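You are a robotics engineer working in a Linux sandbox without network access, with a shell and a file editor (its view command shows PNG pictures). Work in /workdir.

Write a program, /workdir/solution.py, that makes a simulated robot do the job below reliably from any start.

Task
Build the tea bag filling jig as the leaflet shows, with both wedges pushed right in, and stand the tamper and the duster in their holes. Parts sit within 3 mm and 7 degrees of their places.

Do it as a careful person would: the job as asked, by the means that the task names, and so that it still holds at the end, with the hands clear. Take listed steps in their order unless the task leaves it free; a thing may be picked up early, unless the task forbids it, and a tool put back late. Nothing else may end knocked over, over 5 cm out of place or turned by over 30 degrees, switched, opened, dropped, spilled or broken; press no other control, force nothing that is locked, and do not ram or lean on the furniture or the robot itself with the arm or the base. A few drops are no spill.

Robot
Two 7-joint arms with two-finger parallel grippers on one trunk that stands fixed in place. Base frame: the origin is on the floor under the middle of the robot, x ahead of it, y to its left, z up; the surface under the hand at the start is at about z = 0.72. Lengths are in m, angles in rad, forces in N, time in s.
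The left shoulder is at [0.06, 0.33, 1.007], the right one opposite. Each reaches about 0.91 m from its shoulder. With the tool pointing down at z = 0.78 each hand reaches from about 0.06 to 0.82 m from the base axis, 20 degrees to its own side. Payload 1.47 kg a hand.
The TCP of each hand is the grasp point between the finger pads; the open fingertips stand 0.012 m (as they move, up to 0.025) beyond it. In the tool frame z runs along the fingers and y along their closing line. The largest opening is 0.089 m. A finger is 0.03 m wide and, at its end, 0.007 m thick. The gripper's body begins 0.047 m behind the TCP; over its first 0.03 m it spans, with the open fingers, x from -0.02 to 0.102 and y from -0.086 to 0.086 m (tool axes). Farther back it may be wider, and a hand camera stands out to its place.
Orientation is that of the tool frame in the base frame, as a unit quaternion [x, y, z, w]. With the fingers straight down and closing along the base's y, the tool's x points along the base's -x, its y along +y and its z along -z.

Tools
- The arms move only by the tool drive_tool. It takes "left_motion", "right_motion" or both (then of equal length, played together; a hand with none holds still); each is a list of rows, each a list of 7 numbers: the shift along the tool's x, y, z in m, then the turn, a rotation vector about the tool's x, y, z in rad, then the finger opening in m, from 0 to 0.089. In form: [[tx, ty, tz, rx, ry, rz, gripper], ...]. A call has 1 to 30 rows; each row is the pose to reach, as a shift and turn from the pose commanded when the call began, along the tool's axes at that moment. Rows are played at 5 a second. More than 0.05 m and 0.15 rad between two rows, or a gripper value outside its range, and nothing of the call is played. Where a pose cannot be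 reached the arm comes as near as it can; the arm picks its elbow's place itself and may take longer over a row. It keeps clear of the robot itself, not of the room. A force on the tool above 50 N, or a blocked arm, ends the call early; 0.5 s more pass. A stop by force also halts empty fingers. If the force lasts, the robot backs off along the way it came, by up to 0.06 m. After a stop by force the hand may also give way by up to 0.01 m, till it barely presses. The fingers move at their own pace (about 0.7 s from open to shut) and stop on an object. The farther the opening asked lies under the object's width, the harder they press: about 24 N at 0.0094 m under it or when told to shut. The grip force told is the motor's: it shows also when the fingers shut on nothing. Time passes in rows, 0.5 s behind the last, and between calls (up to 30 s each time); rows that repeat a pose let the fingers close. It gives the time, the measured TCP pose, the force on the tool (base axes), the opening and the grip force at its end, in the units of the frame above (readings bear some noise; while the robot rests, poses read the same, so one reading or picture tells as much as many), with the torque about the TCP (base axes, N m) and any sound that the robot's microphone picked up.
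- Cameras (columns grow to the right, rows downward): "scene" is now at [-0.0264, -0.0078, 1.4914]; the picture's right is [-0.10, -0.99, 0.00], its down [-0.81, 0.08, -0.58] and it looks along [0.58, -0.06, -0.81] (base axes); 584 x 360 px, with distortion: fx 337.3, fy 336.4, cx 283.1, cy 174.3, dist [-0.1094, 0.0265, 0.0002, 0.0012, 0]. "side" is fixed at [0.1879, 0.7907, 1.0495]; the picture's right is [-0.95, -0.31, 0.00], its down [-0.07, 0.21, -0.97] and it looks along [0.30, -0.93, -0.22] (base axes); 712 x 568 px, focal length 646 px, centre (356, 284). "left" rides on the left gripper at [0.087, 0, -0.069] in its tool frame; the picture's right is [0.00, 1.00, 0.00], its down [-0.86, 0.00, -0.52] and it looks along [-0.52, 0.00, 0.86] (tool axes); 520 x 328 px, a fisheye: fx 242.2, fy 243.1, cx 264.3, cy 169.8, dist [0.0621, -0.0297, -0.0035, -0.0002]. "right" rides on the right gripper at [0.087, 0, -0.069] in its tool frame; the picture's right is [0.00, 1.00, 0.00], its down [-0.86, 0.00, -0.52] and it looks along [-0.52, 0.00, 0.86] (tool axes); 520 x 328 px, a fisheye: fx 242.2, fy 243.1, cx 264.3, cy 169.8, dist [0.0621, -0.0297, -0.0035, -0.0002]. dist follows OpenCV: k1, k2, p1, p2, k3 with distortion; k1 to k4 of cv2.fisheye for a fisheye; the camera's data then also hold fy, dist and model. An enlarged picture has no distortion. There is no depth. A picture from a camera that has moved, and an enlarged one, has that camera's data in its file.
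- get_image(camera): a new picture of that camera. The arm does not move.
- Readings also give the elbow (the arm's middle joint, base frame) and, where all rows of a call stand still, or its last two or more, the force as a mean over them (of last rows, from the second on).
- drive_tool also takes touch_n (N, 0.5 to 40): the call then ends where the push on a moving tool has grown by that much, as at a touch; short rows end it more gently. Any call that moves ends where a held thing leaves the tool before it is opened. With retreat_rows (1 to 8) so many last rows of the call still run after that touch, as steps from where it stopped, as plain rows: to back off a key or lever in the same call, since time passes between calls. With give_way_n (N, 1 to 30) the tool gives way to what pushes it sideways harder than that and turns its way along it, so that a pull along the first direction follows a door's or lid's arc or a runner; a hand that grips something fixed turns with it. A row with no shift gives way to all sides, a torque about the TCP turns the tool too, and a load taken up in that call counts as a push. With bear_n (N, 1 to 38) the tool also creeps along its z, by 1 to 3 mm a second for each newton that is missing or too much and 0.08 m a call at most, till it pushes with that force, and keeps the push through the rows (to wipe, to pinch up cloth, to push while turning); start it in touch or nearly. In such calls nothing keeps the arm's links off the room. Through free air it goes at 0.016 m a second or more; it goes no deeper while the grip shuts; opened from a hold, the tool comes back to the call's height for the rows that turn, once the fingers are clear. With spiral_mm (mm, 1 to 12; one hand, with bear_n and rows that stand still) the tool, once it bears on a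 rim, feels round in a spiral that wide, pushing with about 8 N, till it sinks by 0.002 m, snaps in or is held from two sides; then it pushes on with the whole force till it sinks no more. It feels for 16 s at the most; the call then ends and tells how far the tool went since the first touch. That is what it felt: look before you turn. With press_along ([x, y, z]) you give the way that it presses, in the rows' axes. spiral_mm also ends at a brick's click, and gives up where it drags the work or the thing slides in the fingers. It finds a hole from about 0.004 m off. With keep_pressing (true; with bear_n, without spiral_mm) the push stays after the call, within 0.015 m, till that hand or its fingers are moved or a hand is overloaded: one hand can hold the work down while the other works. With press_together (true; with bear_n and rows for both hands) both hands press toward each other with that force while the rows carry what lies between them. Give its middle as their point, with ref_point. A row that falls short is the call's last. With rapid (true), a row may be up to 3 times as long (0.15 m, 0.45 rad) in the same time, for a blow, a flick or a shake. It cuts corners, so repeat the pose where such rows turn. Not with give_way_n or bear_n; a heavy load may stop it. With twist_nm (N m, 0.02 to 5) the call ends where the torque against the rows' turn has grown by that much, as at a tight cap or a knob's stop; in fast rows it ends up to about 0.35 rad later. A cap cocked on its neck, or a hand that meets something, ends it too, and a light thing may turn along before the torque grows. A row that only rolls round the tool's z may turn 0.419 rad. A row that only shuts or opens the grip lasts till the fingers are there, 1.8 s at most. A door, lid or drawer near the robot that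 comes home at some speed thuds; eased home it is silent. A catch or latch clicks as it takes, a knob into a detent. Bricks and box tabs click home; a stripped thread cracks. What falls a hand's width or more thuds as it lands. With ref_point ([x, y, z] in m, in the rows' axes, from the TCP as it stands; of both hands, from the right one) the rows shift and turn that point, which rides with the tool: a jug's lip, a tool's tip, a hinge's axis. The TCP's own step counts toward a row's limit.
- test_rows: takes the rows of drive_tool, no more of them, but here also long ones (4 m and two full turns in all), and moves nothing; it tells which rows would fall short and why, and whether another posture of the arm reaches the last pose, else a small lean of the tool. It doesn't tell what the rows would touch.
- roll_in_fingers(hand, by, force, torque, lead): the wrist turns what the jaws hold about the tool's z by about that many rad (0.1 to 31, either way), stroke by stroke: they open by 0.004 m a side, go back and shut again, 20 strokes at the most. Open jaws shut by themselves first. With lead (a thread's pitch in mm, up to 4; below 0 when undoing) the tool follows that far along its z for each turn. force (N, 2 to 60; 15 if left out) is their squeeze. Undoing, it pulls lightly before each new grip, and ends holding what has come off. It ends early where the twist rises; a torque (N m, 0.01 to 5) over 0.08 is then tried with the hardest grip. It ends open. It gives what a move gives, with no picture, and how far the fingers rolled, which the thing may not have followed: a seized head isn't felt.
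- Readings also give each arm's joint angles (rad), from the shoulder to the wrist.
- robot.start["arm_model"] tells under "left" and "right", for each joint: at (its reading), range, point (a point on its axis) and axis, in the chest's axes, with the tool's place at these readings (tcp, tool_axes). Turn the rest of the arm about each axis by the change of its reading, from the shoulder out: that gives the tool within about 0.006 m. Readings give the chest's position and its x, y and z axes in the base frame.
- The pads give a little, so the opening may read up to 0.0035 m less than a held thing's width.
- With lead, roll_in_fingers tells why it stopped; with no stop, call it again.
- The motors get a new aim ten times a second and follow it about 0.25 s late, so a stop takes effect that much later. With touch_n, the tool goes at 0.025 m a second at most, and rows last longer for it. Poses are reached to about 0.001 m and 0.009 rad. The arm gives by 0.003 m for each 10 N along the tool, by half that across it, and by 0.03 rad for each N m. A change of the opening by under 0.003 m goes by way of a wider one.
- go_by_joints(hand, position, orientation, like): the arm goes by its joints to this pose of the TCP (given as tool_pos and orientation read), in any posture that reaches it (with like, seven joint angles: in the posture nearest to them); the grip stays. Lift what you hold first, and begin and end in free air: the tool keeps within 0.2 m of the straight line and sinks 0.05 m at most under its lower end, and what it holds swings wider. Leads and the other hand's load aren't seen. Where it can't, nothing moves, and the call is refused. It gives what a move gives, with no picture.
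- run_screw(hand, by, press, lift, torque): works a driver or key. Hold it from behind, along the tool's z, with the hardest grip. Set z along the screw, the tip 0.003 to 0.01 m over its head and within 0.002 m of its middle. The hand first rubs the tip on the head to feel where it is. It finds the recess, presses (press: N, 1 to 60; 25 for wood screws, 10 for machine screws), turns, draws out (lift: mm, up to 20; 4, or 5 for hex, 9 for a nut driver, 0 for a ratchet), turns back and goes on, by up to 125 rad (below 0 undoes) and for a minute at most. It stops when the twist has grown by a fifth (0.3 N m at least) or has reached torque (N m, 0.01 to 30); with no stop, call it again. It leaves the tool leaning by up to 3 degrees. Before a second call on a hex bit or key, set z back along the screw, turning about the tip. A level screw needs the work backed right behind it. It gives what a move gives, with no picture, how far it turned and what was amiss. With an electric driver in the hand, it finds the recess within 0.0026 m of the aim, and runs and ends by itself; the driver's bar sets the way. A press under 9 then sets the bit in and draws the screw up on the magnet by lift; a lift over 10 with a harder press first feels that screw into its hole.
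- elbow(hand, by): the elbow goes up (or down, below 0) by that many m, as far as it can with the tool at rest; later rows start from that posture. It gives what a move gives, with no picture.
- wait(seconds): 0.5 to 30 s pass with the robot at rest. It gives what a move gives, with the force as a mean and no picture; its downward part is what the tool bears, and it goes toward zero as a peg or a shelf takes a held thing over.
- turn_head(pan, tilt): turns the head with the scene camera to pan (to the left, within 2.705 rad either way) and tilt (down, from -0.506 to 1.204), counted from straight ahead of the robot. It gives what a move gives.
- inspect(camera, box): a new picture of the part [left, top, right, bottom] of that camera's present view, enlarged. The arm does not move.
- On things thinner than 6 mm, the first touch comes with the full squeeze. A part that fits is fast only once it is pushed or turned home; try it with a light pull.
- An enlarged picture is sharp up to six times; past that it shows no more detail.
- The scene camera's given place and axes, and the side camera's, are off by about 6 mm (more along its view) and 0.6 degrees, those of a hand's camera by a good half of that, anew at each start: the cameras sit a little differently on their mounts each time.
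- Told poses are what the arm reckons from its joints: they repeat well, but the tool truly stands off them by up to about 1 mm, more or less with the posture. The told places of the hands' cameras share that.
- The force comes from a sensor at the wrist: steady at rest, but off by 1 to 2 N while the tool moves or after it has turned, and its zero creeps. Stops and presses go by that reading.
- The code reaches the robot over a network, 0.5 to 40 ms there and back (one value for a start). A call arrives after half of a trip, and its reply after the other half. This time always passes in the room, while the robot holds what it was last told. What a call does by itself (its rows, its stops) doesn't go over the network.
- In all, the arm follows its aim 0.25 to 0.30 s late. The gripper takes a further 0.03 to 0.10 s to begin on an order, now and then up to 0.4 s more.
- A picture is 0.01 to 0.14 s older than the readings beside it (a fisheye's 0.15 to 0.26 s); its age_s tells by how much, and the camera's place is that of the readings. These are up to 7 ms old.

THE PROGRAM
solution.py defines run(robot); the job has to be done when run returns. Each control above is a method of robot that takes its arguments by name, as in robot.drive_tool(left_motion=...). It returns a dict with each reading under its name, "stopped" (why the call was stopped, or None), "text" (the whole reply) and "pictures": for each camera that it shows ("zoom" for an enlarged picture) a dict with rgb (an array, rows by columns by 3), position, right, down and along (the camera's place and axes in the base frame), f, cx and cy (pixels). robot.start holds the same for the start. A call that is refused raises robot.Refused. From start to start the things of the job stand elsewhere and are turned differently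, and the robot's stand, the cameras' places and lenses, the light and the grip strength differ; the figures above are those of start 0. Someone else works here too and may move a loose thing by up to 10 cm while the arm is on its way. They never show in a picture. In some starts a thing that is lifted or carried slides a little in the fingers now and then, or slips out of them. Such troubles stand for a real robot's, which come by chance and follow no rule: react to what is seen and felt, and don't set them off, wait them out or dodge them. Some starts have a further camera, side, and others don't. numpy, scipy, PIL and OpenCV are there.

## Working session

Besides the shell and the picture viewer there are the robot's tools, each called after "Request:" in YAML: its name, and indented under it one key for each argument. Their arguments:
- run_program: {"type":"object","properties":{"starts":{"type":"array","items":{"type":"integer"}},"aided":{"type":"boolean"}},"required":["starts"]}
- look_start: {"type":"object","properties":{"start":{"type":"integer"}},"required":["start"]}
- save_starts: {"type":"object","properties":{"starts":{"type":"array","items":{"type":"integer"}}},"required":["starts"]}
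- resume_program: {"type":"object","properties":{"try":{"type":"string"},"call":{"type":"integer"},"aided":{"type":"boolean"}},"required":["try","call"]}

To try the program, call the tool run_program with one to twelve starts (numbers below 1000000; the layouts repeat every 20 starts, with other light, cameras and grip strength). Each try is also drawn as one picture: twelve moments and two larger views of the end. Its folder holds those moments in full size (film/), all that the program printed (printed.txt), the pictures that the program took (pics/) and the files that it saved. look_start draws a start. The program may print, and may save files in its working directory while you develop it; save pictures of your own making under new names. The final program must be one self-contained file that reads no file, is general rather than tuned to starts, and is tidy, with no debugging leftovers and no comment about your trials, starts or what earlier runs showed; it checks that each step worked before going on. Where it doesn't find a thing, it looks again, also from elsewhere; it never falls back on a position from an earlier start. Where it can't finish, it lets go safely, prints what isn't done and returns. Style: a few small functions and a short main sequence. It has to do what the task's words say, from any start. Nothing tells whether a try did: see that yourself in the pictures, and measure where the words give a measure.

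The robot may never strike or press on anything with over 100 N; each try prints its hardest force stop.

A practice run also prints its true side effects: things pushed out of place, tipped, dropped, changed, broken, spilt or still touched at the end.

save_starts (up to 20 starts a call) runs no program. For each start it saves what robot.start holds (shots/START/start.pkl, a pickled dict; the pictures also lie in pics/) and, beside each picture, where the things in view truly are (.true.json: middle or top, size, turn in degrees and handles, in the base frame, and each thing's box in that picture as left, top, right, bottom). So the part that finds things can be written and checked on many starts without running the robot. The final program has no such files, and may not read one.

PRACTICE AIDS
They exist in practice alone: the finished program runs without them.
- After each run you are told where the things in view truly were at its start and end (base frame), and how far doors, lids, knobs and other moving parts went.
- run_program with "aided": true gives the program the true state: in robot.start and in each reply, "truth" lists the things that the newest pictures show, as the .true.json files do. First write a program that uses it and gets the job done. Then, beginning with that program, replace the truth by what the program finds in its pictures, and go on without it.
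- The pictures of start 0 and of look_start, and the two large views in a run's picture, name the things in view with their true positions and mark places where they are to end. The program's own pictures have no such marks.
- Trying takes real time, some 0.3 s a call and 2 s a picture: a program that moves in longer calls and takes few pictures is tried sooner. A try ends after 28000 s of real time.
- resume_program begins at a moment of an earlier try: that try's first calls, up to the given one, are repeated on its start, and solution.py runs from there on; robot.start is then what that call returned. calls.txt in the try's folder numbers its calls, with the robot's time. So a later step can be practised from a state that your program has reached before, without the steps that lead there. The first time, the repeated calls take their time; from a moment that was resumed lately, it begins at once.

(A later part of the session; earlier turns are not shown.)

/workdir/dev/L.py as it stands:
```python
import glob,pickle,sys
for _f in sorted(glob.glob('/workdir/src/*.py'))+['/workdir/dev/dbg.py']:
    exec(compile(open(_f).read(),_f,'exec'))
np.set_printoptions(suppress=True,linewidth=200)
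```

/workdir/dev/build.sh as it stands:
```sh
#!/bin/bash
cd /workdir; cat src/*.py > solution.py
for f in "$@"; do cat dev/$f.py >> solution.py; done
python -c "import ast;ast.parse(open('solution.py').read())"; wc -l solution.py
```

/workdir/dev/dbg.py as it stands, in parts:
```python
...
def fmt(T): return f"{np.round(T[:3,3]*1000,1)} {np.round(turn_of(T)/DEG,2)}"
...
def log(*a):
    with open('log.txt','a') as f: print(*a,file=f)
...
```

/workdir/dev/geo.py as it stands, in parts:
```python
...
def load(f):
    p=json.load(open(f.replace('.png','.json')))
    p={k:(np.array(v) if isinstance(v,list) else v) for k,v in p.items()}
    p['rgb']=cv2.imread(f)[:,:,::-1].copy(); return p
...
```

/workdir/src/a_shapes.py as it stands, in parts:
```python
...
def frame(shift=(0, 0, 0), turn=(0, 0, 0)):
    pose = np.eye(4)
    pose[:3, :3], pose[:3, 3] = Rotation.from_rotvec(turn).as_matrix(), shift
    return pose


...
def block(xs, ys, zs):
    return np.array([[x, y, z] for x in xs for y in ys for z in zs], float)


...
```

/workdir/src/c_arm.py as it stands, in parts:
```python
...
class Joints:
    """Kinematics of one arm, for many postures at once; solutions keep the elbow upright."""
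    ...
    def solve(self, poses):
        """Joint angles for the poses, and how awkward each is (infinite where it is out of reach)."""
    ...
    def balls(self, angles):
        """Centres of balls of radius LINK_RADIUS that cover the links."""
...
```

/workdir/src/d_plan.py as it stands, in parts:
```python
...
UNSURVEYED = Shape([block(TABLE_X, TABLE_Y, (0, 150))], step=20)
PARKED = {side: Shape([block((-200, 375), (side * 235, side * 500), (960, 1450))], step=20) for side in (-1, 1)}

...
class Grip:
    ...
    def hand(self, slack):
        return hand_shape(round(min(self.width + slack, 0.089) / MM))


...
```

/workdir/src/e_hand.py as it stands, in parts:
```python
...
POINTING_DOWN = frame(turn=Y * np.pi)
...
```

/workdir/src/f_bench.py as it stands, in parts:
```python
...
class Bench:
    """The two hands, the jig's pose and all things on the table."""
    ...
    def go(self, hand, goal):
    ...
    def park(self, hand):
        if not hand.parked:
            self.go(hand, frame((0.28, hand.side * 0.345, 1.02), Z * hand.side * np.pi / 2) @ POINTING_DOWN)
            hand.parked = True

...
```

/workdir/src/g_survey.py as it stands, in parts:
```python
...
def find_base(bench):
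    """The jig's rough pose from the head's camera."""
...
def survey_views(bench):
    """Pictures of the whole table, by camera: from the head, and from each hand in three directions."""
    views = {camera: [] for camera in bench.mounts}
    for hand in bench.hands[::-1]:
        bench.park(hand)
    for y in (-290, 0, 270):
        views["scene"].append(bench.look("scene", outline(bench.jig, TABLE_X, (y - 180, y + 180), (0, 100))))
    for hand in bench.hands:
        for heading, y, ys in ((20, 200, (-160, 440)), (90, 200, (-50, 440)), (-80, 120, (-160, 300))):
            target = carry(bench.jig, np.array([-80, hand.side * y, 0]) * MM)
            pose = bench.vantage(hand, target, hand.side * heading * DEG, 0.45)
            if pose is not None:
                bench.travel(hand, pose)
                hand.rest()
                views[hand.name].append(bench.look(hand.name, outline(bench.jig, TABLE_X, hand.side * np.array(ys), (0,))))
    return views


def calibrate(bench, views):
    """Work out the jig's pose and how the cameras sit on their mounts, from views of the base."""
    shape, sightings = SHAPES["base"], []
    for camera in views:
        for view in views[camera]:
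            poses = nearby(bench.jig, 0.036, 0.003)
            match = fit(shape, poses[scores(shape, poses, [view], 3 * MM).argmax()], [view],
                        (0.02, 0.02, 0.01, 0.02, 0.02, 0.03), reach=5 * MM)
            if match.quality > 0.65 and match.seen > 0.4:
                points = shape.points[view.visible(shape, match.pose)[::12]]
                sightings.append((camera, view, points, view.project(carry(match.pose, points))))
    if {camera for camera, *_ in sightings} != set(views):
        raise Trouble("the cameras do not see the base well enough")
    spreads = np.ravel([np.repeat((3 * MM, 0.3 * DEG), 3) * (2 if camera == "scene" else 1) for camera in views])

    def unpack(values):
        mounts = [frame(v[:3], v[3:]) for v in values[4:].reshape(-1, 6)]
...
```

View /workdir/v/a.png

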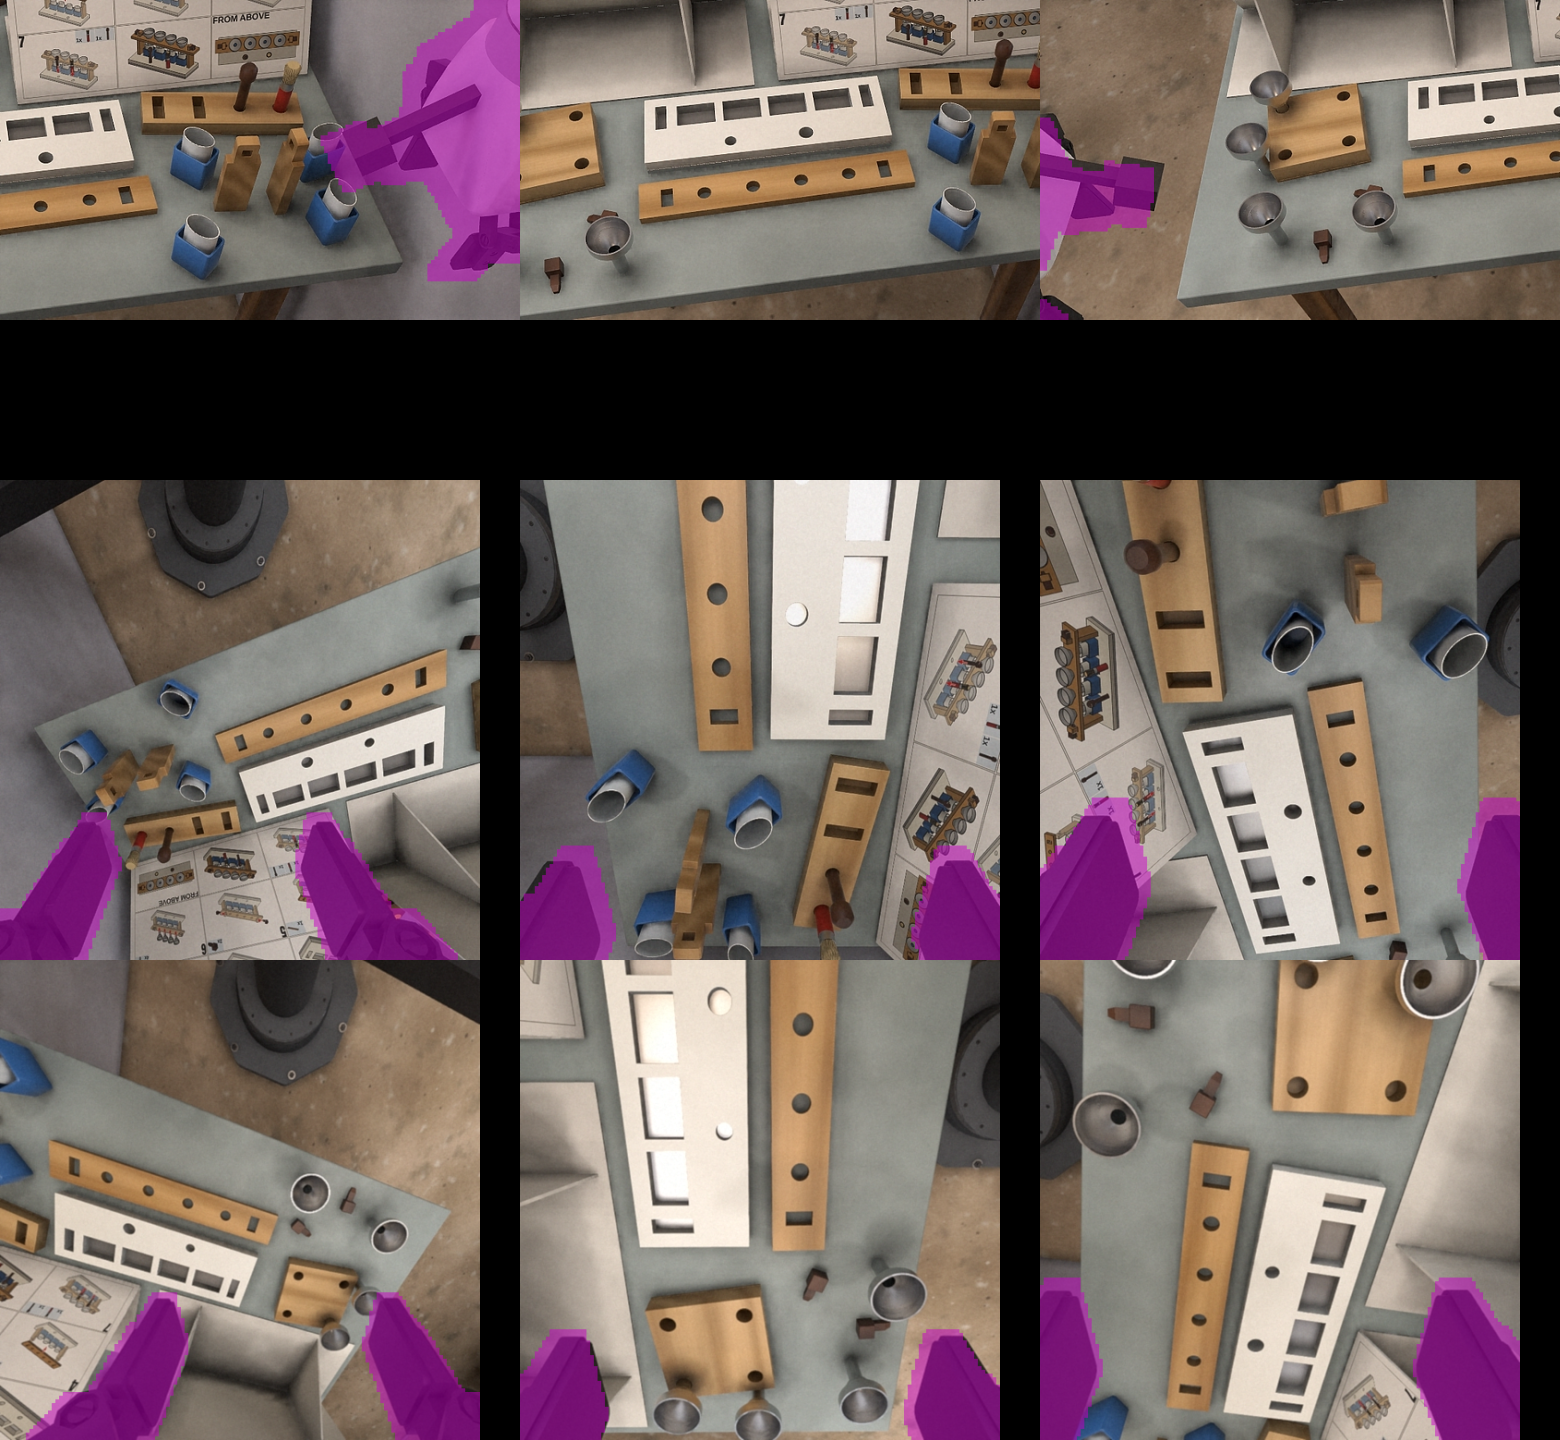

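```bash
cd /workdir; python - <<'E'
p='src/g_survey.py'; s=open(p).read()
s=s.replace("((20, 200, (-160, 440)), (90, 200, (-50, 440)), (-80, 120, (-160, 300)))","((15, 220, (20, 440)), (90, 250, (0, 440)), (-80, 170, (-160, 400)))")
s=s.replace("hand.side * np.array(ys), (0,))))","hand.side * np.array(ys), (0, 60))))")
s=s.replace("match.seen > 0.4","match.seen > 0.25")
open(p,'w').write(s)
p='src/f_bench.py'; s=open(p).read()
s=s.replace("self.go(hand, frame((0.28, hand.side * 0.345, 1.02), Z * hand.side * np.pi / 2) @ POINTING_DOWN)",
"""y = 0.38 if hand.side > 0 else np.clip(self.jig[1, 3] - 0.36, -0.44, -0.37)
            self.go(hand, frame((0.26, y, 1.06), Z * np.pi) @ POINTING_DOWN)""")
open(p,'w').write(s)
p='src/d_plan.py'; s=open(p).read()
s=s.replace("block((-200, 375), (side * 235, side * 500), (960, 1450))","block((-200, 370), (side * 265, side * 530), (960, 1500))")
open(p,'w').write(s)
E
cat > dev/t5b.py <<'E'
exec(open('/workdir/dev/L.py').read())
st=pickle.load(open('shots/0/start.pkl','rb'))
for n,y in (('left',.38),('right',-.37),('right',-.44)):
    J=Joints(st['arm_model'][n],np.array(st['chest position']))
    a,c=J.solve(np.array([frame((0.26,y,1.06),Z*np.pi)@POINTING_DOWN])); b=J.balls(a)[0]; print(a.round(2),c,b.min(0).round(3),b.max(0).round(3))
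E
python dev/t5b.py; dev/build.sh dbg x_survey
```

```text
[[-0.24 -0.96  0.    2.5  -0.    1.6  -0.24]] [0.] [-0.164  0.279  1.028] [0.26  0.38  1.316]
[[-0.2  -0.97  0.    2.5   0.    1.61 -0.2 ]] [0.] [-0.164 -0.372  1.028] [ 0.26  -0.289  1.316]
[[-0.5  -0.88  0.    2.46  0.    1.55 -0.5 ]] [0.] [-0.149 -0.44   1.03 ] [ 0.26  -0.238  1.316]
931 solution.py
```

Request:
run_program:
  starts: [0,1,2,3,4,5,6,7,8,9]

```text
start 0: the program ran to its end; ended at 40 s after 27 calls; force stops 0; side effects: none; picture: runs/008_start0/film.png
truly, at the start (base frame, m): jig base middle [0.59, -0.115, 0.732], turned -90.0 degrees; bag holder middle [0.378, -0.13, 0.757], turned 71.0 degrees; bag holder middle [0.468, -0.508, 0.757], turned 53.0 degrees; bag holder middle [0.48, -0.412, 0.757], turned 1.0 degrees; bag holder middle [0.411, -0.39, 0.757], turned -128.0 degrees; upright middle [0.555, -0.452, 0.783], turned -43.0 degrees; upright middle [0.56, -0.361, 0.783], turned -163.0 degrees; funnel bar middle [0.46, -0.14, 0.726], turned -93.0 degrees; locking wedge middle [0.368, -0.038, 0.729], turned -65.0 degrees; locking wedge middle [0.372, 0.143, 0.729], turned 78.0 degrees; leaf funnel middle [0.436, 0.147, 0.757], turned -40.0 degrees; leaf funnel middle [0.629, 0.268, 0.761], turned -86.0 degrees; leaf funnel middle [0.598, 0.138, 0.757], turned 79.0 degrees; leaf funnel middle [0.425, 0.27, 0.757], turned -105.0 degrees; leaf tamper middle [0.632, -0.445, 0.771], turned -90.0 degrees; leaf duster middle [0.632, -0.5, 0.772], turned -90.0 degrees
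truly, at the end (base frame, m): jig base middle [0.59, -0.115, 0.732], turned -90.0 degrees; bag holder middle [0.378, -0.13, 0.757], turned 71.0 degrees; bag holder middle [0.468, -0.508, 0.757], turned 53.0 degrees; bag holder middle [0.48, -0.412, 0.757], turned 1.0 degrees; bag holder middle [0.411, -0.39, 0.757], turned -128.0 degrees; upright middle [0.555, -0.452, 0.783], turned -43.0 degrees; upright middle [0.56, -0.361, 0.783], turned -163.0 degrees; funnel bar middle [0.46, -0.14, 0.726], turned -93.0 degrees; locking wedge middle [0.368, -0.038, 0.729], turned -65.0 degrees; locking wedge middle [0.372, 0.143, 0.729], turned 78.0 degrees; leaf funnel middle [0.436, 0.147, 0.757], turned -40.0 degrees; leaf funnel middle [0.629, 0.268, 0.761], turned -86.0 degrees; leaf funnel middle [0.598, 0.138, 0.757], turned 79.0 degrees; leaf funnel middle [0.425, 0.27, 0.757], turned -105.0 degrees; leaf tamper middle [0.632, -0.445, 0.771], turned -90.0 degrees; leaf duster middle [0.632, -0.5, 0.772], turned -90.0 degrees
jig [ 590.7 -114.9  719.5] [ 0.   0.  -0.3] [3, 3, 3] t 40.1 33

start 1: the program ran to its end; ended at 43 s after 28 calls; force stops 0; side effects: none; picture: runs/008_start1/film.png
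truly, at the start (base frame, m): jig base middle [0.59, -0.115, 0.732], turned -90.0 degrees; bag holder middle [0.536, -0.408, 0.757], turned -1.0 degrees; bag holder middle [0.424, -0.454, 0.757], turned 93.0 degrees; bag holder middle [0.409, -0.114, 0.757], turned 93.0 degrees; bag holder middle [0.523, -0.479, 0.757], turned -123.0 degrees; upright middle [0.438, -0.356, 0.783], turned 117.0 degrees; upright middle [0.387, -0.269, 0.783], turned -163.0 degrees; funnel bar middle [0.481, -0.129, 0.726], turned -92.0 degrees; locking wedge middle [0.416, 0.158, 0.729], turned 177.0 degrees; locking wedge middle [0.431, 0.26, 0.729], turned -24.0 degrees; leaf funnel middle [0.613, 0.096, 0.757], turned -66.0 degrees; leaf funnel middle [0.522, 0.107, 0.757], turned 163.0 degrees; leaf funnel middle [0.397, 0.021, 0.757], turned -156.0 degrees; leaf funnel middle [0.6, 0.309, 0.757], turned 172.0 degrees; leaf tamper middle [0.619, -0.463, 0.771], turned -90.0 degrees; leaf duster middle [0.619, -0.518, 0.772], turned -90.0 degrees
truly, at the end (base frame, m): jig base middle [0.59, -0.115, 0.732], turned -90.0 degrees; bag holder middle [0.536, -0.408, 0.757], turned -1.0 degrees; bag holder middle [0.424, -0.454, 0.757], turned 93.0 degrees; bag holder middle [0.409, -0.114, 0.757], turned 93.0 degrees; bag holder middle [0.523, -0.479, 0.757], turned -123.0 degrees; upright middle [0.438, -0.356, 0.783], turned 117.0 degrees; upright middle [0.387, -0.269, 0.783], turned -163.0 degrees; funnel bar middle [0.481, -0.129, 0.726], turned -92.0 degrees; locking wedge middle [0.416, 0.158, 0.729], turned 177.0 degrees; locking wedge middle [0.431, 0.26, 0.729], turned -24.0 degrees; leaf funnel middle [0.613, 0.096, 0.757], turned -66.0 degrees; leaf funnel middle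 [0.522, 0.107, 0.757], turned 163.0 degrees; leaf funnel middle [0.397, 0.021, 0.757], turned -156.0 degrees; leaf funnel middle [0.6, 0.309, 0.757], turned 172.0 degrees; leaf tamper middle [0.619, -0.463, 0.771], turned -90.0 degrees; leaf duster middle [0.619, -0.518, 0.772], turned -90.0 degrees
jig [ 591.7 -114.8  717.2] [0.   0.   0.05] [3, 3, 3] t 42.5 46

start 2: the program ran to its end; ended at 46 s after 30 calls; force stops 0; side effects: none; picture: runs/008_start2/film.png
truly, at the start (base frame, m): jig base middle [0.59, -0.015, 0.732], turned -90.0 degrees; bag holder middle [0.498, -0.25, 0.757], turned 171.0 degrees; bag holder middle [0.411, -0.21, 0.757], turned -118.0 degrees; bag holder middle [0.456, -0.408, 0.757], turned -146.0 degrees; bag holder middle [0.535, -0.436, 0.757], turned 134.0 degrees; upright middle [0.488, -0.317, 0.783], turned 21.0 degrees; upright middle [0.443, -0.326, 0.783], turned -174.0 degrees; funnel bar middle [0.49, 0.007, 0.726], turned 90.0 degrees; locking wedge middle [0.453, 0.248, 0.729], turned 82.0 degrees; locking wedge middle [0.388, 0.285, 0.729], turned 58.0 degrees; leaf funnel middle [0.566, 0.188, 0.757], turned 91.0 degrees; leaf funnel middle [0.407, 0.136, 0.757], turned -124.0 degrees; leaf funnel middle [0.41, 0.403, 0.757], turned -95.0 degrees; leaf funnel middle [0.604, 0.379, 0.757], turned -169.0 degrees; leaf tamper middle [0.609, -0.369, 0.771], turned -90.0 degrees; leaf duster middle [0.609, -0.424, 0.772], turned -90.0 degrees
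truly, at the end (base frame, m): jig base middle [0.59, -0.015, 0.732], turned -90.0 degrees; bag holder middle [0.498, -0.25, 0.757], turned 171.0 degrees; bag holder middle [0.411, -0.21, 0.757], turned -118.0 degrees; bag holder middle [0.456, -0.408, 0.757], turned -146.0 degrees; bag holder middle [0.535, -0.436, 0.757], turned 134.0 degrees; upright middle [0.488, -0.317, 0.783], turned 21.0 degrees; upright middle [0.443, -0.326, 0.783], turned -174.0 degrees; funnel bar middle [0.49, 0.007, 0.726], turned 90.0 degrees; locking wedge middle [0.453, 0.248, 0.729], turned 82.0 degrees; locking wedge middle [0.388, 0.285, 0.729], turned 58.0 degrees; leaf funnel middle [0.566, 0.188, 0.757], turned 91.0 degrees; leaf funnel middle [0.407, 0.136, 0.757], turned -124.0 degrees; leaf funnel middle [0.41, 0.403, 0.757], turned -95.0 degrees; leaf funnel middle [0.604, 0.379, 0.757], turned -169.0 degrees; leaf tamper middle [0.609, -0.369, 0.771], turned -90.0 degrees; leaf duster middle [0.609, -0.424, 0.772], turned -90.0 degrees
jig [589.3 -14.1 721.8] [0.  0.  0.2] [3, 3, 3] t 46.4 38

start 3: the program ran to its end; ended at 42 s after 27 calls; force stops 0; side effects: none; picture: runs/008_start3/film.png
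truly, at the start (base frame, m): jig base middle [0.59, -0.115, 0.732], turned -90.0 degrees; bag holder middle [0.391, -0.246, 0.757], turned -99.0 degrees; bag holder middle [0.404, -0.326, 0.757], turned -5.0 degrees; bag holder middle [0.496, -0.516, 0.757], turned 34.0 degrees; bag holder middle [0.553, -0.41, 0.757], turned -25.0 degrees; upright middle [0.396, -0.09, 0.783], turned -165.0 degrees; upright middle [0.461, -0.437, 0.783], turned 15.0 degrees; funnel bar middle [0.486, -0.178, 0.726], turned -91.0 degrees; locking wedge middle [0.408, 0.065, 0.729], turned 38.0 degrees; locking wedge middle [0.417, 0.2, 0.729], turned -145.0 degrees; leaf funnel middle [0.505, 0.225, 0.757], turned -8.0 degrees; leaf funnel middle [0.491, 0.132, 0.757], turned -27.0 degrees; leaf funnel middle [0.413, 0.301, 0.757], turned -95.0 degrees; leaf funnel middle [0.605, 0.099, 0.761], turned -88.0 degrees; leaf tamper middle [0.632, -0.445, 0.771], turned -90.0 degrees; leaf duster middle [0.632, -0.5, 0.772], turned -90.0 degrees
truly, at the end (base frame, m): jig base middle [0.59, -0.115, 0.732], turned -90.0 degrees; bag holder middle [0.391, -0.246, 0.757], turned -99.0 degrees; bag holder middle [0.404, -0.326, 0.757], turned -5.0 degrees; bag holder middle [0.496, -0.516, 0.757], turned 34.0 degrees; bag holder middle [0.553, -0.41, 0.757], turned -25.0 degrees; upright middle [0.396, -0.09, 0.783], turned -165.0 degrees; upright middle [0.461, -0.437, 0.783], turned 15.0 degrees; funnel bar middle [0.486, -0.178, 0.726], turned -91.0 degrees; locking wedge middle [0.408, 0.065, 0.729], turned 38.0 degrees; locking wedge middle [0.417, 0.2, 0.729], turned -145.0 degrees; leaf funnel middle [0.505, 0.225, 0.757], turned -8.0 degrees; leaf funnel middle [0.491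, 0.132, 0.757], turned -27.0 degrees; leaf funnel middle [0.413, 0.301, 0.757], turned -95.0 degrees; leaf funnel middle [0.605, 0.099, 0.761], turned -88.0 degrees; leaf tamper middle [0.632, -0.445, 0.771], turned -90.0 degrees; leaf duster middle [0.632, -0.5, 0.772], turned -90.0 degrees
jig [ 588.8 -114.6  720.2] [ 0.    0.   -0.03] [3, 3, 3] t 41.9 46

start 4: the program ran to its end; ended at 41 s after 27 calls; force stops 0; side effects: none; picture: runs/008_start4/film.png
truly, at the start (base frame, m): jig base middle [0.54, -0.165, 0.732], turned -90.0 degrees; bag holder middle [0.364, -0.487, 0.757], turned -31.0 degrees; bag holder middle [0.4, -0.404, 0.757], turned 148.0 degrees; bag holder middle [0.334, -0.394, 0.757], turned -82.0 degrees; bag holder middle [0.365, -0.568, 0.757], turned 101.0 degrees; upright middle [0.484, -0.52, 0.783], turned -2.0 degrees; upright middle [0.486, -0.582, 0.783], turned -179.0 degrees; funnel bar middle [0.376, -0.169, 0.726], turned -98.0 degrees; locking wedge middle [0.401, 0.167, 0.729], turned -160.0 degrees; locking wedge middle [0.352, 0.229, 0.729], turned -120.0 degrees; leaf funnel middle [0.487, 0.186, 0.761], turned -88.0 degrees; leaf funnel middle [0.561, 0.226, 0.757], turned -135.0 degrees; leaf funnel middle [0.411, 0.077, 0.757], turned 147.0 degrees; leaf funnel middle [0.507, 0.046, 0.757], turned -163.0 degrees; leaf tamper middle [0.557, -0.489, 0.771], turned -94.0 degrees; leaf duster middle [0.554, -0.544, 0.772], turned -94.0 degrees
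truly, at the end (base frame, m): jig base middle [0.54, -0.165, 0.732], turned -90.0 degrees; bag holder middle [0.364, -0.487, 0.757], turned -31.0 degrees; bag holder middle [0.4, -0.404, 0.757], turned 148.0 degrees; bag holder middle [0.334, -0.394, 0.757], turned -82.0 degrees; bag holder middle [0.365, -0.568, 0.757], turned 101.0 degrees; upright middle [0.484, -0.52, 0.783], turned -2.0 degrees; upright middle [0.486, -0.582, 0.783], turned -179.0 degrees; funnel bar middle [0.376, -0.169, 0.726], turned -98.0 degrees; locking wedge middle [0.401, 0.167, 0.729], turned -160.0 degrees; locking wedge middle [0.352, 0.229, 0.729], turned -120.0 degrees; leaf funnel middle [0.487, 0.186, 0.761], turned -88.0 degrees; leaf funnel middle [0.561, 0.226, 0.757], turned -135.0 degrees; leaf funnel middle [0.411, 0.077, 0.757], turned 147.0 degrees; leaf funnel middle [0.507, 0.046, 0.757], turned -163.0 degrees; leaf tamper middle [0.557, -0.489, 0.771], turned -94.0 degrees; leaf duster middle [0.554, -0.544, 0.772], turned -94.0 degrees
jig [ 539.  -164.2  718.8] [0.   0.   0.15] [3, 3, 3] t 40.7 43

start 5: the program ran to its end; ended at 41 s after 27 calls; force stops 0; side effects: none; picture: runs/008_start5/film.png
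truly, at the start (base frame, m): jig base middle [0.64, -0.115, 0.732], turned -90.0 degrees; bag holder middle [0.448, -0.252, 0.757], turned -16.0 degrees; bag holder middle [0.441, -0.343, 0.757], turned -88.0 degrees; bag holder middle [0.53, -0.5, 0.757], turned -173.0 degrees; bag holder middle [0.515, -0.388, 0.757], turned 170.0 degrees; upright middle [0.458, -0.097, 0.783], turned -135.0 degrees; upright middle [0.448, -0.187, 0.783], turned -53.0 degrees; funnel bar middle [0.537, -0.138, 0.726], turned -90.0 degrees; locking wedge middle [0.453, 0.111, 0.729], turned 32.0 degrees; locking wedge middle [0.449, 0.166, 0.729], turned -62.0 degrees; leaf funnel middle [0.459, 0.281, 0.757], turned -43.0 degrees; leaf funnel middle [0.556, 0.276, 0.757], turned -66.0 degrees; leaf funnel middle [0.563, 0.163, 0.761], turned -93.0 degrees; leaf funnel middle [0.662, 0.127, 0.757], turned -152.0 degrees; leaf tamper middle [0.636, -0.435, 0.771], turned -107.0 degrees; leaf duster middle [0.62, -0.488, 0.772], turned -107.0 degrees
truly, at the end (base frame, m): jig base middle [0.64, -0.115, 0.732], turned -90.0 degrees; bag holder middle [0.448, -0.252, 0.757], turned -16.0 degrees; bag holder middle [0.441, -0.343, 0.757], turned -88.0 degrees; bag holder middle [0.53, -0.5, 0.757], turned -173.0 degrees; bag holder middle [0.515, -0.388, 0.757], turned 170.0 degrees; upright middle [0.458, -0.097, 0.783], turned -135.0 degrees; upright middle [0.448, -0.187, 0.783], turned -53.0 degrees; funnel bar middle [0.537, -0.138, 0.726], turned -90.0 degrees; locking wedge middle [0.453, 0.111, 0.729], turned 32.0 degrees; locking wedge middle [0.449, 0.166, 0.729], turned -62.0 degrees; leaf funnel middle [0.459, 0.281, 0.757], turned -43.0 degrees; leaf funnel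 middle [0.556, 0.276, 0.757], turned -66.0 degrees; leaf funnel middle [0.563, 0.163, 0.761], turned -93.0 degrees; leaf funnel middle [0.662, 0.127, 0.757], turned -152.0 degrees; leaf tamper middle [0.636, -0.435, 0.771], turned -107.0 degrees; leaf duster middle [0.62, -0.488, 0.772], turned -107.0 degrees
jig [ 639.9 -114.6  720. ] [0.   0.   0.11] [3, 3, 3] t 41.3 44

start 6: the program ran to its end; ended at 41 s after 27 calls; force stops 0; side effects: none; picture: runs/008_start6/film.png
truly, at the start (base frame, m): jig base middle [0.64, -0.015, 0.732], turned -90.0 degrees; bag holder middle [0.504, -0.247, 0.757], turned -107.0 degrees; bag holder middle [0.503, -0.411, 0.757], turned 58.0 degrees; bag holder middle [0.426, -0.351, 0.757], turned -93.0 degrees; bag holder middle [0.443, -0.206, 0.757], turned -79.0 degrees; upright middle [0.519, -0.325, 0.783], turned -49.0 degrees; upright middle [0.581, -0.386, 0.783], turned 114.0 degrees; funnel bar middle [0.533, -0.019, 0.726], turned -93.0 degrees; locking wedge middle [0.432, 0.142, 0.729], turned 70.0 degrees; locking wedge middle [0.442, 0.355, 0.729], turned 98.0 degrees; leaf funnel middle [0.575, 0.353, 0.761], turned -86.0 degrees; leaf funnel middle [0.5, 0.214, 0.757], turned -120.0 degrees; leaf funnel middle [0.445, 0.016, 0.757], turned 144.0 degrees; leaf funnel middle [0.664, 0.275, 0.761], turned -86.0 degrees; leaf tamper middle [0.664, -0.341, 0.771], turned -97.0 degrees; leaf duster middle [0.657, -0.396, 0.772], turned -97.0 degrees
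truly, at the end (base frame, m): jig base middle [0.64, -0.015, 0.732], turned -90.0 degrees; bag holder middle [0.504, -0.247, 0.757], turned -107.0 degrees; bag holder middle [0.503, -0.411, 0.757], turned 58.0 degrees; bag holder middle [0.426, -0.351, 0.757], turned -93.0 degrees; bag holder middle [0.443, -0.206, 0.757], turned -79.0 degrees; upright middle [0.519, -0.325, 0.783], turned -49.0 degrees; upright middle [0.581, -0.386, 0.783], turned 114.0 degrees; funnel bar middle [0.533, -0.019, 0.726], turned -93.0 degrees; locking wedge middle [0.432, 0.142, 0.729], turned 70.0 degrees; locking wedge middle [0.442, 0.355, 0.729], turned 98.0 degrees; leaf funnel middle [0.575, 0.353, 0.761], turned -86.0 degrees; leaf funnel middle [0.5, 0.214, 0.757], turned -120.0 degrees; leaf funnel middle [0.445, 0.016, 0.757], turned 144.0 degrees; leaf funnel middle [0.664, 0.275, 0.761], turned -86.0 degrees; leaf tamper middle [0.664, -0.341, 0.771], turned -97.0 degrees; leaf duster middle [0.657, -0.396, 0.772], turned -97.0 degrees
jig [640.4 -15.  719.4] [ 0.    0.   -0.01] [3, 3, 3] t 41.4 36

start 7: the program crashed; ended at 10 s after 6 calls; force stops 0; side effects: none; picture: runs/008_start7/film.png
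truly, at the start (base frame, m): jig base middle [0.59, -0.015, 0.732], turned -90.0 degrees; bag holder middle [0.413, -0.084, 0.757], turned -134.0 degrees; bag holder middle [0.437, -0.387, 0.757], turned -133.0 degrees; bag holder middle [0.486, -0.266, 0.757], turned -83.0 degrees; bag holder middle [0.395, -0.233, 0.757], turned -10.0 degrees; upright middle [0.549, -0.252, 0.783], turned -14.0 degrees; upright middle [0.619, -0.271, 0.787], turned -88.0 degrees; funnel bar middle [0.488, -0.037, 0.726], turned -90.0 degrees; locking wedge middle [0.407, 0.225, 0.729], turned -139.0 degrees; locking wedge middle [0.371, 0.285, 0.729], turned -133.0 degrees; leaf funnel middle [0.448, 0.322, 0.757], turned 17.0 degrees; leaf funnel middle [0.609, 0.313, 0.761], turned -91.0 degrees; leaf funnel middle [0.557, 0.201, 0.757], turned -102.0 degrees; leaf funnel middle [0.489, 0.405, 0.757], turned 153.0 degrees; leaf tamper middle [0.621, -0.326, 0.771], turned -88.0 degrees; leaf duster middle [0.623, -0.381, 0.772], turned -88.0 degrees
truly, at the end (base frame, m): jig base middle [0.59, -0.015, 0.732], turned -90.0 degrees; bag holder middle [0.413, -0.084, 0.757], turned -134.0 degrees; bag holder middle [0.437, -0.387, 0.757], turned -133.0 degrees; bag holder middle [0.486, -0.266, 0.757], turned -83.0 degrees; bag holder middle [0.395, -0.233, 0.757], turned -10.0 degrees; upright middle [0.549, -0.252, 0.783], turned -14.0 degrees; upright middle [0.619, -0.271, 0.787], turned -88.0 degrees; funnel bar middle [0.488, -0.037, 0.726], turned -90.0 degrees; locking wedge middle [0.407, 0.225, 0.729], turned -139.0 degrees; locking wedge middle [0.371, 0.285, 0.729], turned -133.0 degrees; leaf funnel middle [0.448, 0.322, 0.757], turned 17.0 degrees; leaf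 funnel middle [0.609, 0.313, 0.761], turned -91.0 degrees; leaf funnel middle [0.557, 0.201, 0.757], turned -102.0 degrees; leaf funnel middle [0.489, 0.405, 0.757], turned 153.0 degrees; leaf tamper middle [0.621, -0.326, 0.771], turned -88.0 degrees; leaf duster middle [0.623, -0.381, 0.772], turned -88.0 degrees
Traceback (most recent call last):
  File "solution.py", line 928, in run
    views=survey_views(bench)
  File "solution.py", line 838, in survey_views
    bench.park(hand)
    ~~~~~~~~~~^^^^^^
  File "solution.py", line 782, in park
    self.go(hand, frame((0.26, y, 1.06), Z * np.pi) @ POINTING_DOWN)
    ~~~~~~~^^^^^^^^^^^^^^^^^^^^^^^^^^^^^^^^^^^^^^^^^^^^^^^^^^^^^^^^^
  File "solution.py", line 775, in go
    raise Trouble(f"the {hand.name} hand was stopped on its way: {stop}")
<run_path>.Trouble: the right hand was stopped on its way: stopped (right hand): the arm was blocked; the commanded pose is now the measured one

start 8: the program ran to its end; ended at 41 s after 27 calls; force stops 0; side effects: none; picture: runs/008_start8/film.png
truly, at the start (base frame, m): jig base middle [0.59, -0.115, 0.732], turned -90.0 degrees; bag holder middle [0.393, -0.483, 0.757], turned 76.0 degrees; bag holder middle [0.475, -0.351, 0.757], turned -97.0 degrees; bag holder middle [0.547, -0.359, 0.757], turned 153.0 degrees; bag holder middle [0.474, -0.503, 0.757], turned 10.0 degrees; upright middle [0.548, -0.531, 0.783], turned -89.0 degrees; upright middle [0.41, -0.267, 0.783], turned 129.0 degrees; funnel bar middle [0.482, -0.091, 0.726], turned -89.0 degrees; locking wedge middle [0.382, 0.078, 0.729], turned -22.0 degrees; locking wedge middle [0.407, 0.179, 0.729], turned 63.0 degrees; leaf funnel middle [0.517, 0.275, 0.757], turned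 -21.0 degrees; leaf funnel middle [0.488, 0.185, 0.757], turned 8.0 degrees; leaf funnel middle [0.39, -0.015, 0.757], turned -40.0 degrees; leaf funnel middle [0.596, 0.097, 0.757], turned 69.0 degrees; leaf tamper middle [0.632, -0.445, 0.771], turned -90.0 degrees; leaf duster middle [0.632, -0.5, 0.772], turned -90.0 degrees
truly, at the end (base frame, m): jig base middle [0.59, -0.115, 0.732], turned -90.0 degrees; bag holder middle [0.393, -0.483, 0.757], turned 76.0 degrees; bag holder middle [0.475, -0.351, 0.757], turned -97.0 degrees; bag holder middle [0.547, -0.359, 0.757], turned 153.0 degrees; bag holder middle [0.474, -0.503, 0.757], turned 10.0 degrees; upright middle [0.548, -0.531, 0.783], turned -89.0 degrees; upright middle [0.41, -0.267, 0.783], turned 129.0 degrees; funnel bar middle [0.482, -0.091, 0.726], turned -89.0 degrees; locking wedge middle [0.382, 0.078, 0.729], turned -22.0 degrees; locking wedge middle [0.407, 0.179, 0.729], turned 63.0 degrees; leaf funnel middle [0.517, 0.275, 0.757], turned -21.0 degrees; leaf funnel middle [0.488, 0.185, 0.757], turned 8.0 degrees; leaf funnel middle [0.39, -0.015, 0.757], turned -40.0 degrees; leaf funnel middle [0.596, 0.097, 0.757], turned 69.0 degrees; leaf tamper middle [0.632, -0.445, 0.771], turned -90.0 degrees; leaf duster middle [0.632, -0.5, 0.772], turned -90.0 degrees
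jig [ 590.  -114.9  717.2] [0.   0.   0.28] [3, 3, 3] t 41.1 36

start 9: the program ran to its end; ended at 42 s after 27 calls; force stops 0; side effects: none; picture: runs/008_start9/film.png
truly, at the start (base frame, m): jig base middle [0.69, -0.165, 0.732], turned -90.0 degrees; bag holder middle [0.492, -0.385, 0.757], turned -106.0 degrees; bag holder middle [0.512, -0.501, 0.757], turned -92.0 degrees; bag holder middle [0.513, -0.24, 0.757], turned -100.0 degrees; bag holder middle [0.595, -0.398, 0.757], turned -1.0 degrees; upright middle [0.634, -0.529, 0.783], turned -39.0 degrees; upright middle [0.571, -0.492, 0.783], turned -4.0 degrees; funnel bar middle [0.585, -0.165, 0.726], turned -88.0 degrees; locking wedge middle [0.52, 0.071, 0.729], turned 36.0 degrees; locking wedge middle [0.5, 0.227, 0.729], turned -47.0 degrees; leaf funnel middle [0.618, 0.243, 0.757], turned -132.0 degrees; leaf funnel middle [0.721, 0.234, 0.757], turned 144.0 degrees; leaf funnel middle [0.494, -0.098, 0.757], turned 168.0 degrees; leaf funnel middle [0.551, 0.148, 0.757], turned -179.0 degrees; leaf tamper middle [0.732, -0.495, 0.771], turned -90.0 degrees; leaf duster middle [0.732, -0.55, 0.772], turned -90.0 degrees
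truly, at the end (base frame, m): jig base middle [0.69, -0.165, 0.732], turned -90.0 degrees; bag holder middle [0.492, -0.385, 0.757], turned -106.0 degrees; bag holder middle [0.512, -0.501, 0.757], turned -92.0 degrees; bag holder middle [0.513, -0.24, 0.757], turned -100.0 degrees; bag holder middle [0.595, -0.398, 0.757], turned -1.0 degrees; upright middle [0.634, -0.529, 0.783], turned -39.0 degrees; upright middle [0.571, -0.492, 0.783], turned -4.0 degrees; funnel bar middle [0.585, -0.165, 0.726], turned -88.0 degrees; locking wedge middle [0.52, 0.071, 0.729], turned 36.0 degrees; locking wedge middle [0.5, 0.227, 0.729], turned -47.0 degrees; leaf funnel middle [0.618, 0.243, 0.757], turned -132.0 degrees; leaf funnel middle [0.721, 0.234, 0.757], turned 144.0 degrees; leaf funnel middle [0.494, -0.098, 0.757], turned 168.0 degrees; leaf funnel middle [0.551, 0.148, 0.757], turned -179.0 degrees; leaf tamper middle [0.732, -0.495, 0.771], turned -90.0 degrees; leaf duster middle [0.732, -0.55, 0.772], turned -90.0 degrees
jig [ 689.8 -166.3  718.5] [ 0.    0.   -0.02] [3, 3, 3] t 41.5 35
```

```bash
cd /workdir; cat runs/008_start7/calls.txt; ls runs/008_start7/film; python - <<'E'
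import pickle,numpy as np
for s in range(20):
    st=pickle.load(open(f'shots/{s}/start.pkl','rb')); print(s,st['right_tool_pos'],st['right_joint angles'],st['right_elbow'],st['left_tool_pos'],st['left_joint angles'][2])
E
```

```text
1 1.2 s turn_head
2 2.2 s wait
3 2.2 s inspect
4 6.7 s go_by_joints
5 7.6 s drive_tool
6 9.7 s go_by_joints
00_0s.png
01_0s.png
02_0s.png
03_7s.png
04_7s.png
05_7s.png
06_7s.png
07_7s.png
08_7s.png
09_10s.png
10_10s.png
11_10s.png
0 [0.3779, -0.2671, 1.0674] [0.922, -0.637, -0.522, 2.231, -0.302, 1.485, -2.628] [-0.002, -0.4549, 1.27] [0.3864, 0.0658, 1.0547] -0.016
1 [0.493, -0.3168, 0.9712] [1.471, -0.513, -1.257, 2.135, -0.518, 1.227, -2.691] [0.097, -0.464, 1.27] [0.4519, 0.1017, 1.0405] 0.017
2 [0.4132, -0.2081, 1.0269] [0.475, -0.358, -0.122, 2.224, -0.045, 1.274, -2.77] [0.015, -0.3601, 1.3] [0.4512, 0.1026, 1.0056] 0.024
3 [0.4597, -0.4459, 1.0237] [-1.152, -0.302, 0.77, 2.093, 0.22, 1.276, 2.67] [0.0731, -0.268, 1.298] [0.3866, 0.0616, 1.0603] 0.038
4 [0.3829, -0.5242, 0.9998] [-1.016, -0.367, 0.417, 2.279, 0.157, 1.206, 2.461] [0.0459, -0.2669, 1.2978] [0.4619, -0.029, 1.0013] 0.068
5 [0.4066, -0.3462, 1.0375] [-1.068, -0.686, 0.764, 2.243, 0.456, 1.447, 2.649] [0.017, -0.1759, 1.2579] [0.4538, 0.0872, 1.0091] 0.066
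6 [0.445, -0.363, 1.0676] [-1.225, -0.562, 0.869, 2.051, 0.422, 1.485, 2.662] [0.055, -0.1959, 1.273] [0.4603, 0.0479, 0.9712] 0.202
7 [0.4624, -0.208, 0.9832] [0.691, -0.185, -0.372, 2.18, -0.073, 1.136, -2.787] [0.0681, -0.3489, 1.3041] [0.4416, 0.1388, 1.0037] -0.079
8 [0.4337, -0.3953, 1.0229] [-1.192, -0.538, 0.829, 2.197, 0.398, 1.346, 2.608] [0.052, -0.204, 1.277] [0.4625, 0.0177, 1.0377] 0.236
9 [0.4163, -0.3528, 1.0494] [-0.977, -0.585, 0.7, 2.192, 0.367, 1.426, 2.721] [0.016, -0.2052, 1.273] [0.4609, 0.0388, 1.0093] 0.126
10 [0.4215, -0.1909, 1.0392] [0.654, -0.321, -0.248, 2.149, -0.08, 1.306, -2.702] [0.0329, -0.367, 1.301] [0.5952, 0.1308, 0.9651] 0.604
11 [0.401, -0.4879, 1.0369] [-1.171, -0.442, 0.609, 2.183, 0.255, 1.335, 2.473] [0.054, -0.239, 1.2899] [0.4597, -0.0529, 0.994] 0.08
12 [0.3841, -0.2579, 1.0548] [0.703, -0.546, -0.372, 2.253, -0.19, 1.407, -2.728] [-0.0119, -0.416, 1.2829] [0.4578, 0.0684, 1.0135] 0.103
13 [0.3736, -0.3912, 1.0681] [-1.018, -0.691, 0.578, 2.236, 0.356, 1.515, 2.569] [0.0041, -0.1852, 1.2611] [0.4622, 0.0225, 1.0405] 0.227
14 [0.3832, -0.2598, 1.068] [-1.014, -0.869, 0.785, 2.18, 0.572, 1.646, 2.749] [-0.0139, -0.1411, 1.2239] [0.4428, 0.1343, 0.9992] -0.215
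15 [0.4936, -0.2679, 0.9871] [0.841, -0.15, -0.665, 2.11, -0.101, 1.152, -2.916] [0.0821, -0.3541, 1.303] [0.3801, 0.0954, 1.0699] -0.199
16 [0.4591, -0.4472, 1.0266] [-1.351, -0.377, 0.92, 2.08, 0.307, 1.309, 2.592] [0.084, -0.2448, 1.2909] [0.4971, -0.0125, 0.984] 0.332
17 [0.3048, -0.2465, 0.9829] [0.773, -0.831, -0.346, 2.627, -0.262, 1.323, -2.541] [-0.0589, -0.4712, 1.2411] [0.4612, 0.0385, 0.9964] 0.206
18 [0.3413, -0.1933, 0.9739] [0.764, -0.572, -0.269, 2.522, -0.155, 1.18, -2.543] [-0.0141, -0.4199, 1.2811] [0.4542, 0.0891, 1.0273] 0.045
19 [0.4663, -0.4392, 0.9635] [-1.215, -0.253, 0.89, 2.215, 0.22, 1.1, 2.702] [0.084, -0.277, 1.2988] [0.391, 0.0251, 1.0674] 1.991
```

View /workdir/runs/008_start7/film.png

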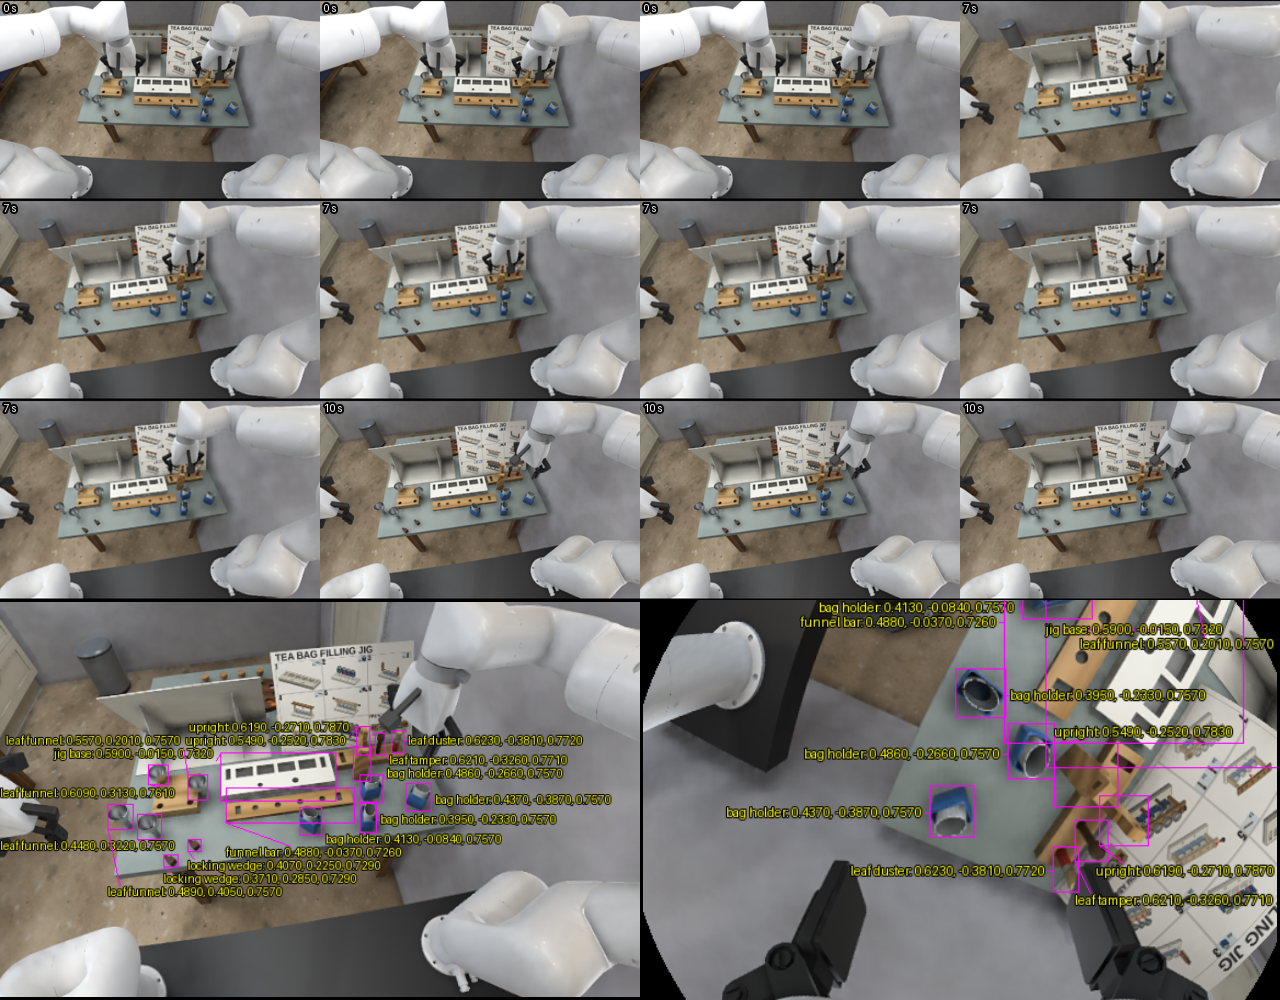

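```bash
cd /workdir; cat >> dev/dbg.py <<'E'
class Spy:
    def __init__(s,robot): s._r=robot; s.start=robot.start; s.Refused=robot.Refused; s.n=0; s.last=robot.start
    def __getattr__(s,name):
        def f(**a):
            try: r=getattr(s._r,name)(**a)
            except s._r.Refused as e: log('   REFUSED',name,str(e)[:300]); raise
            s.n+=1; s.last=r
            h=a.get('hand') or ('left' if 'left_motion' in a else 'right' if 'right_motion' in a else None)
            if h:
                o={k:v for k,v in a.items() if k not in('hand','left_motion','right_motion','position','orientation','like')}
                row=np.round(np.array(a[h+'_motion'][-1])*1000,1).tolist() if name=='drive_tool' else ''
                log(f"   #{s.n} {r['clock']:.0f}s {h[0]} {name[:5]} {row} {o or ''} -> {np.round(np.array(r[h+'_tool_pos'])*1000,1).tolist()} F{np.round(r[h+'_wrist_force'],1).tolist()} g{r[h+'_finger_gap']*1000:.1f} q{np.round(r[h+'_joint angles'],2).tolist()} {(r['stopped'] or '')[:150]}")
            for k in ('sound','sounds'):
                if r.get(k): log('   SOUND',r[k])
            return r
        return f
E
cat > dev/x_tmp.py <<'E'
def run(robot):
    robot=Spy(robot)
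    bench=Bench(robot); bench.jig=find_base(bench); print(fmt(bench.jig))
    for hand in bench.hands[::-1]:
        try: bench.park(hand)
        except Trouble as e: print(e); print(robot.last['text'])
E
dev/build.sh dbg x_tmp
```

```text
946 solution.py
```

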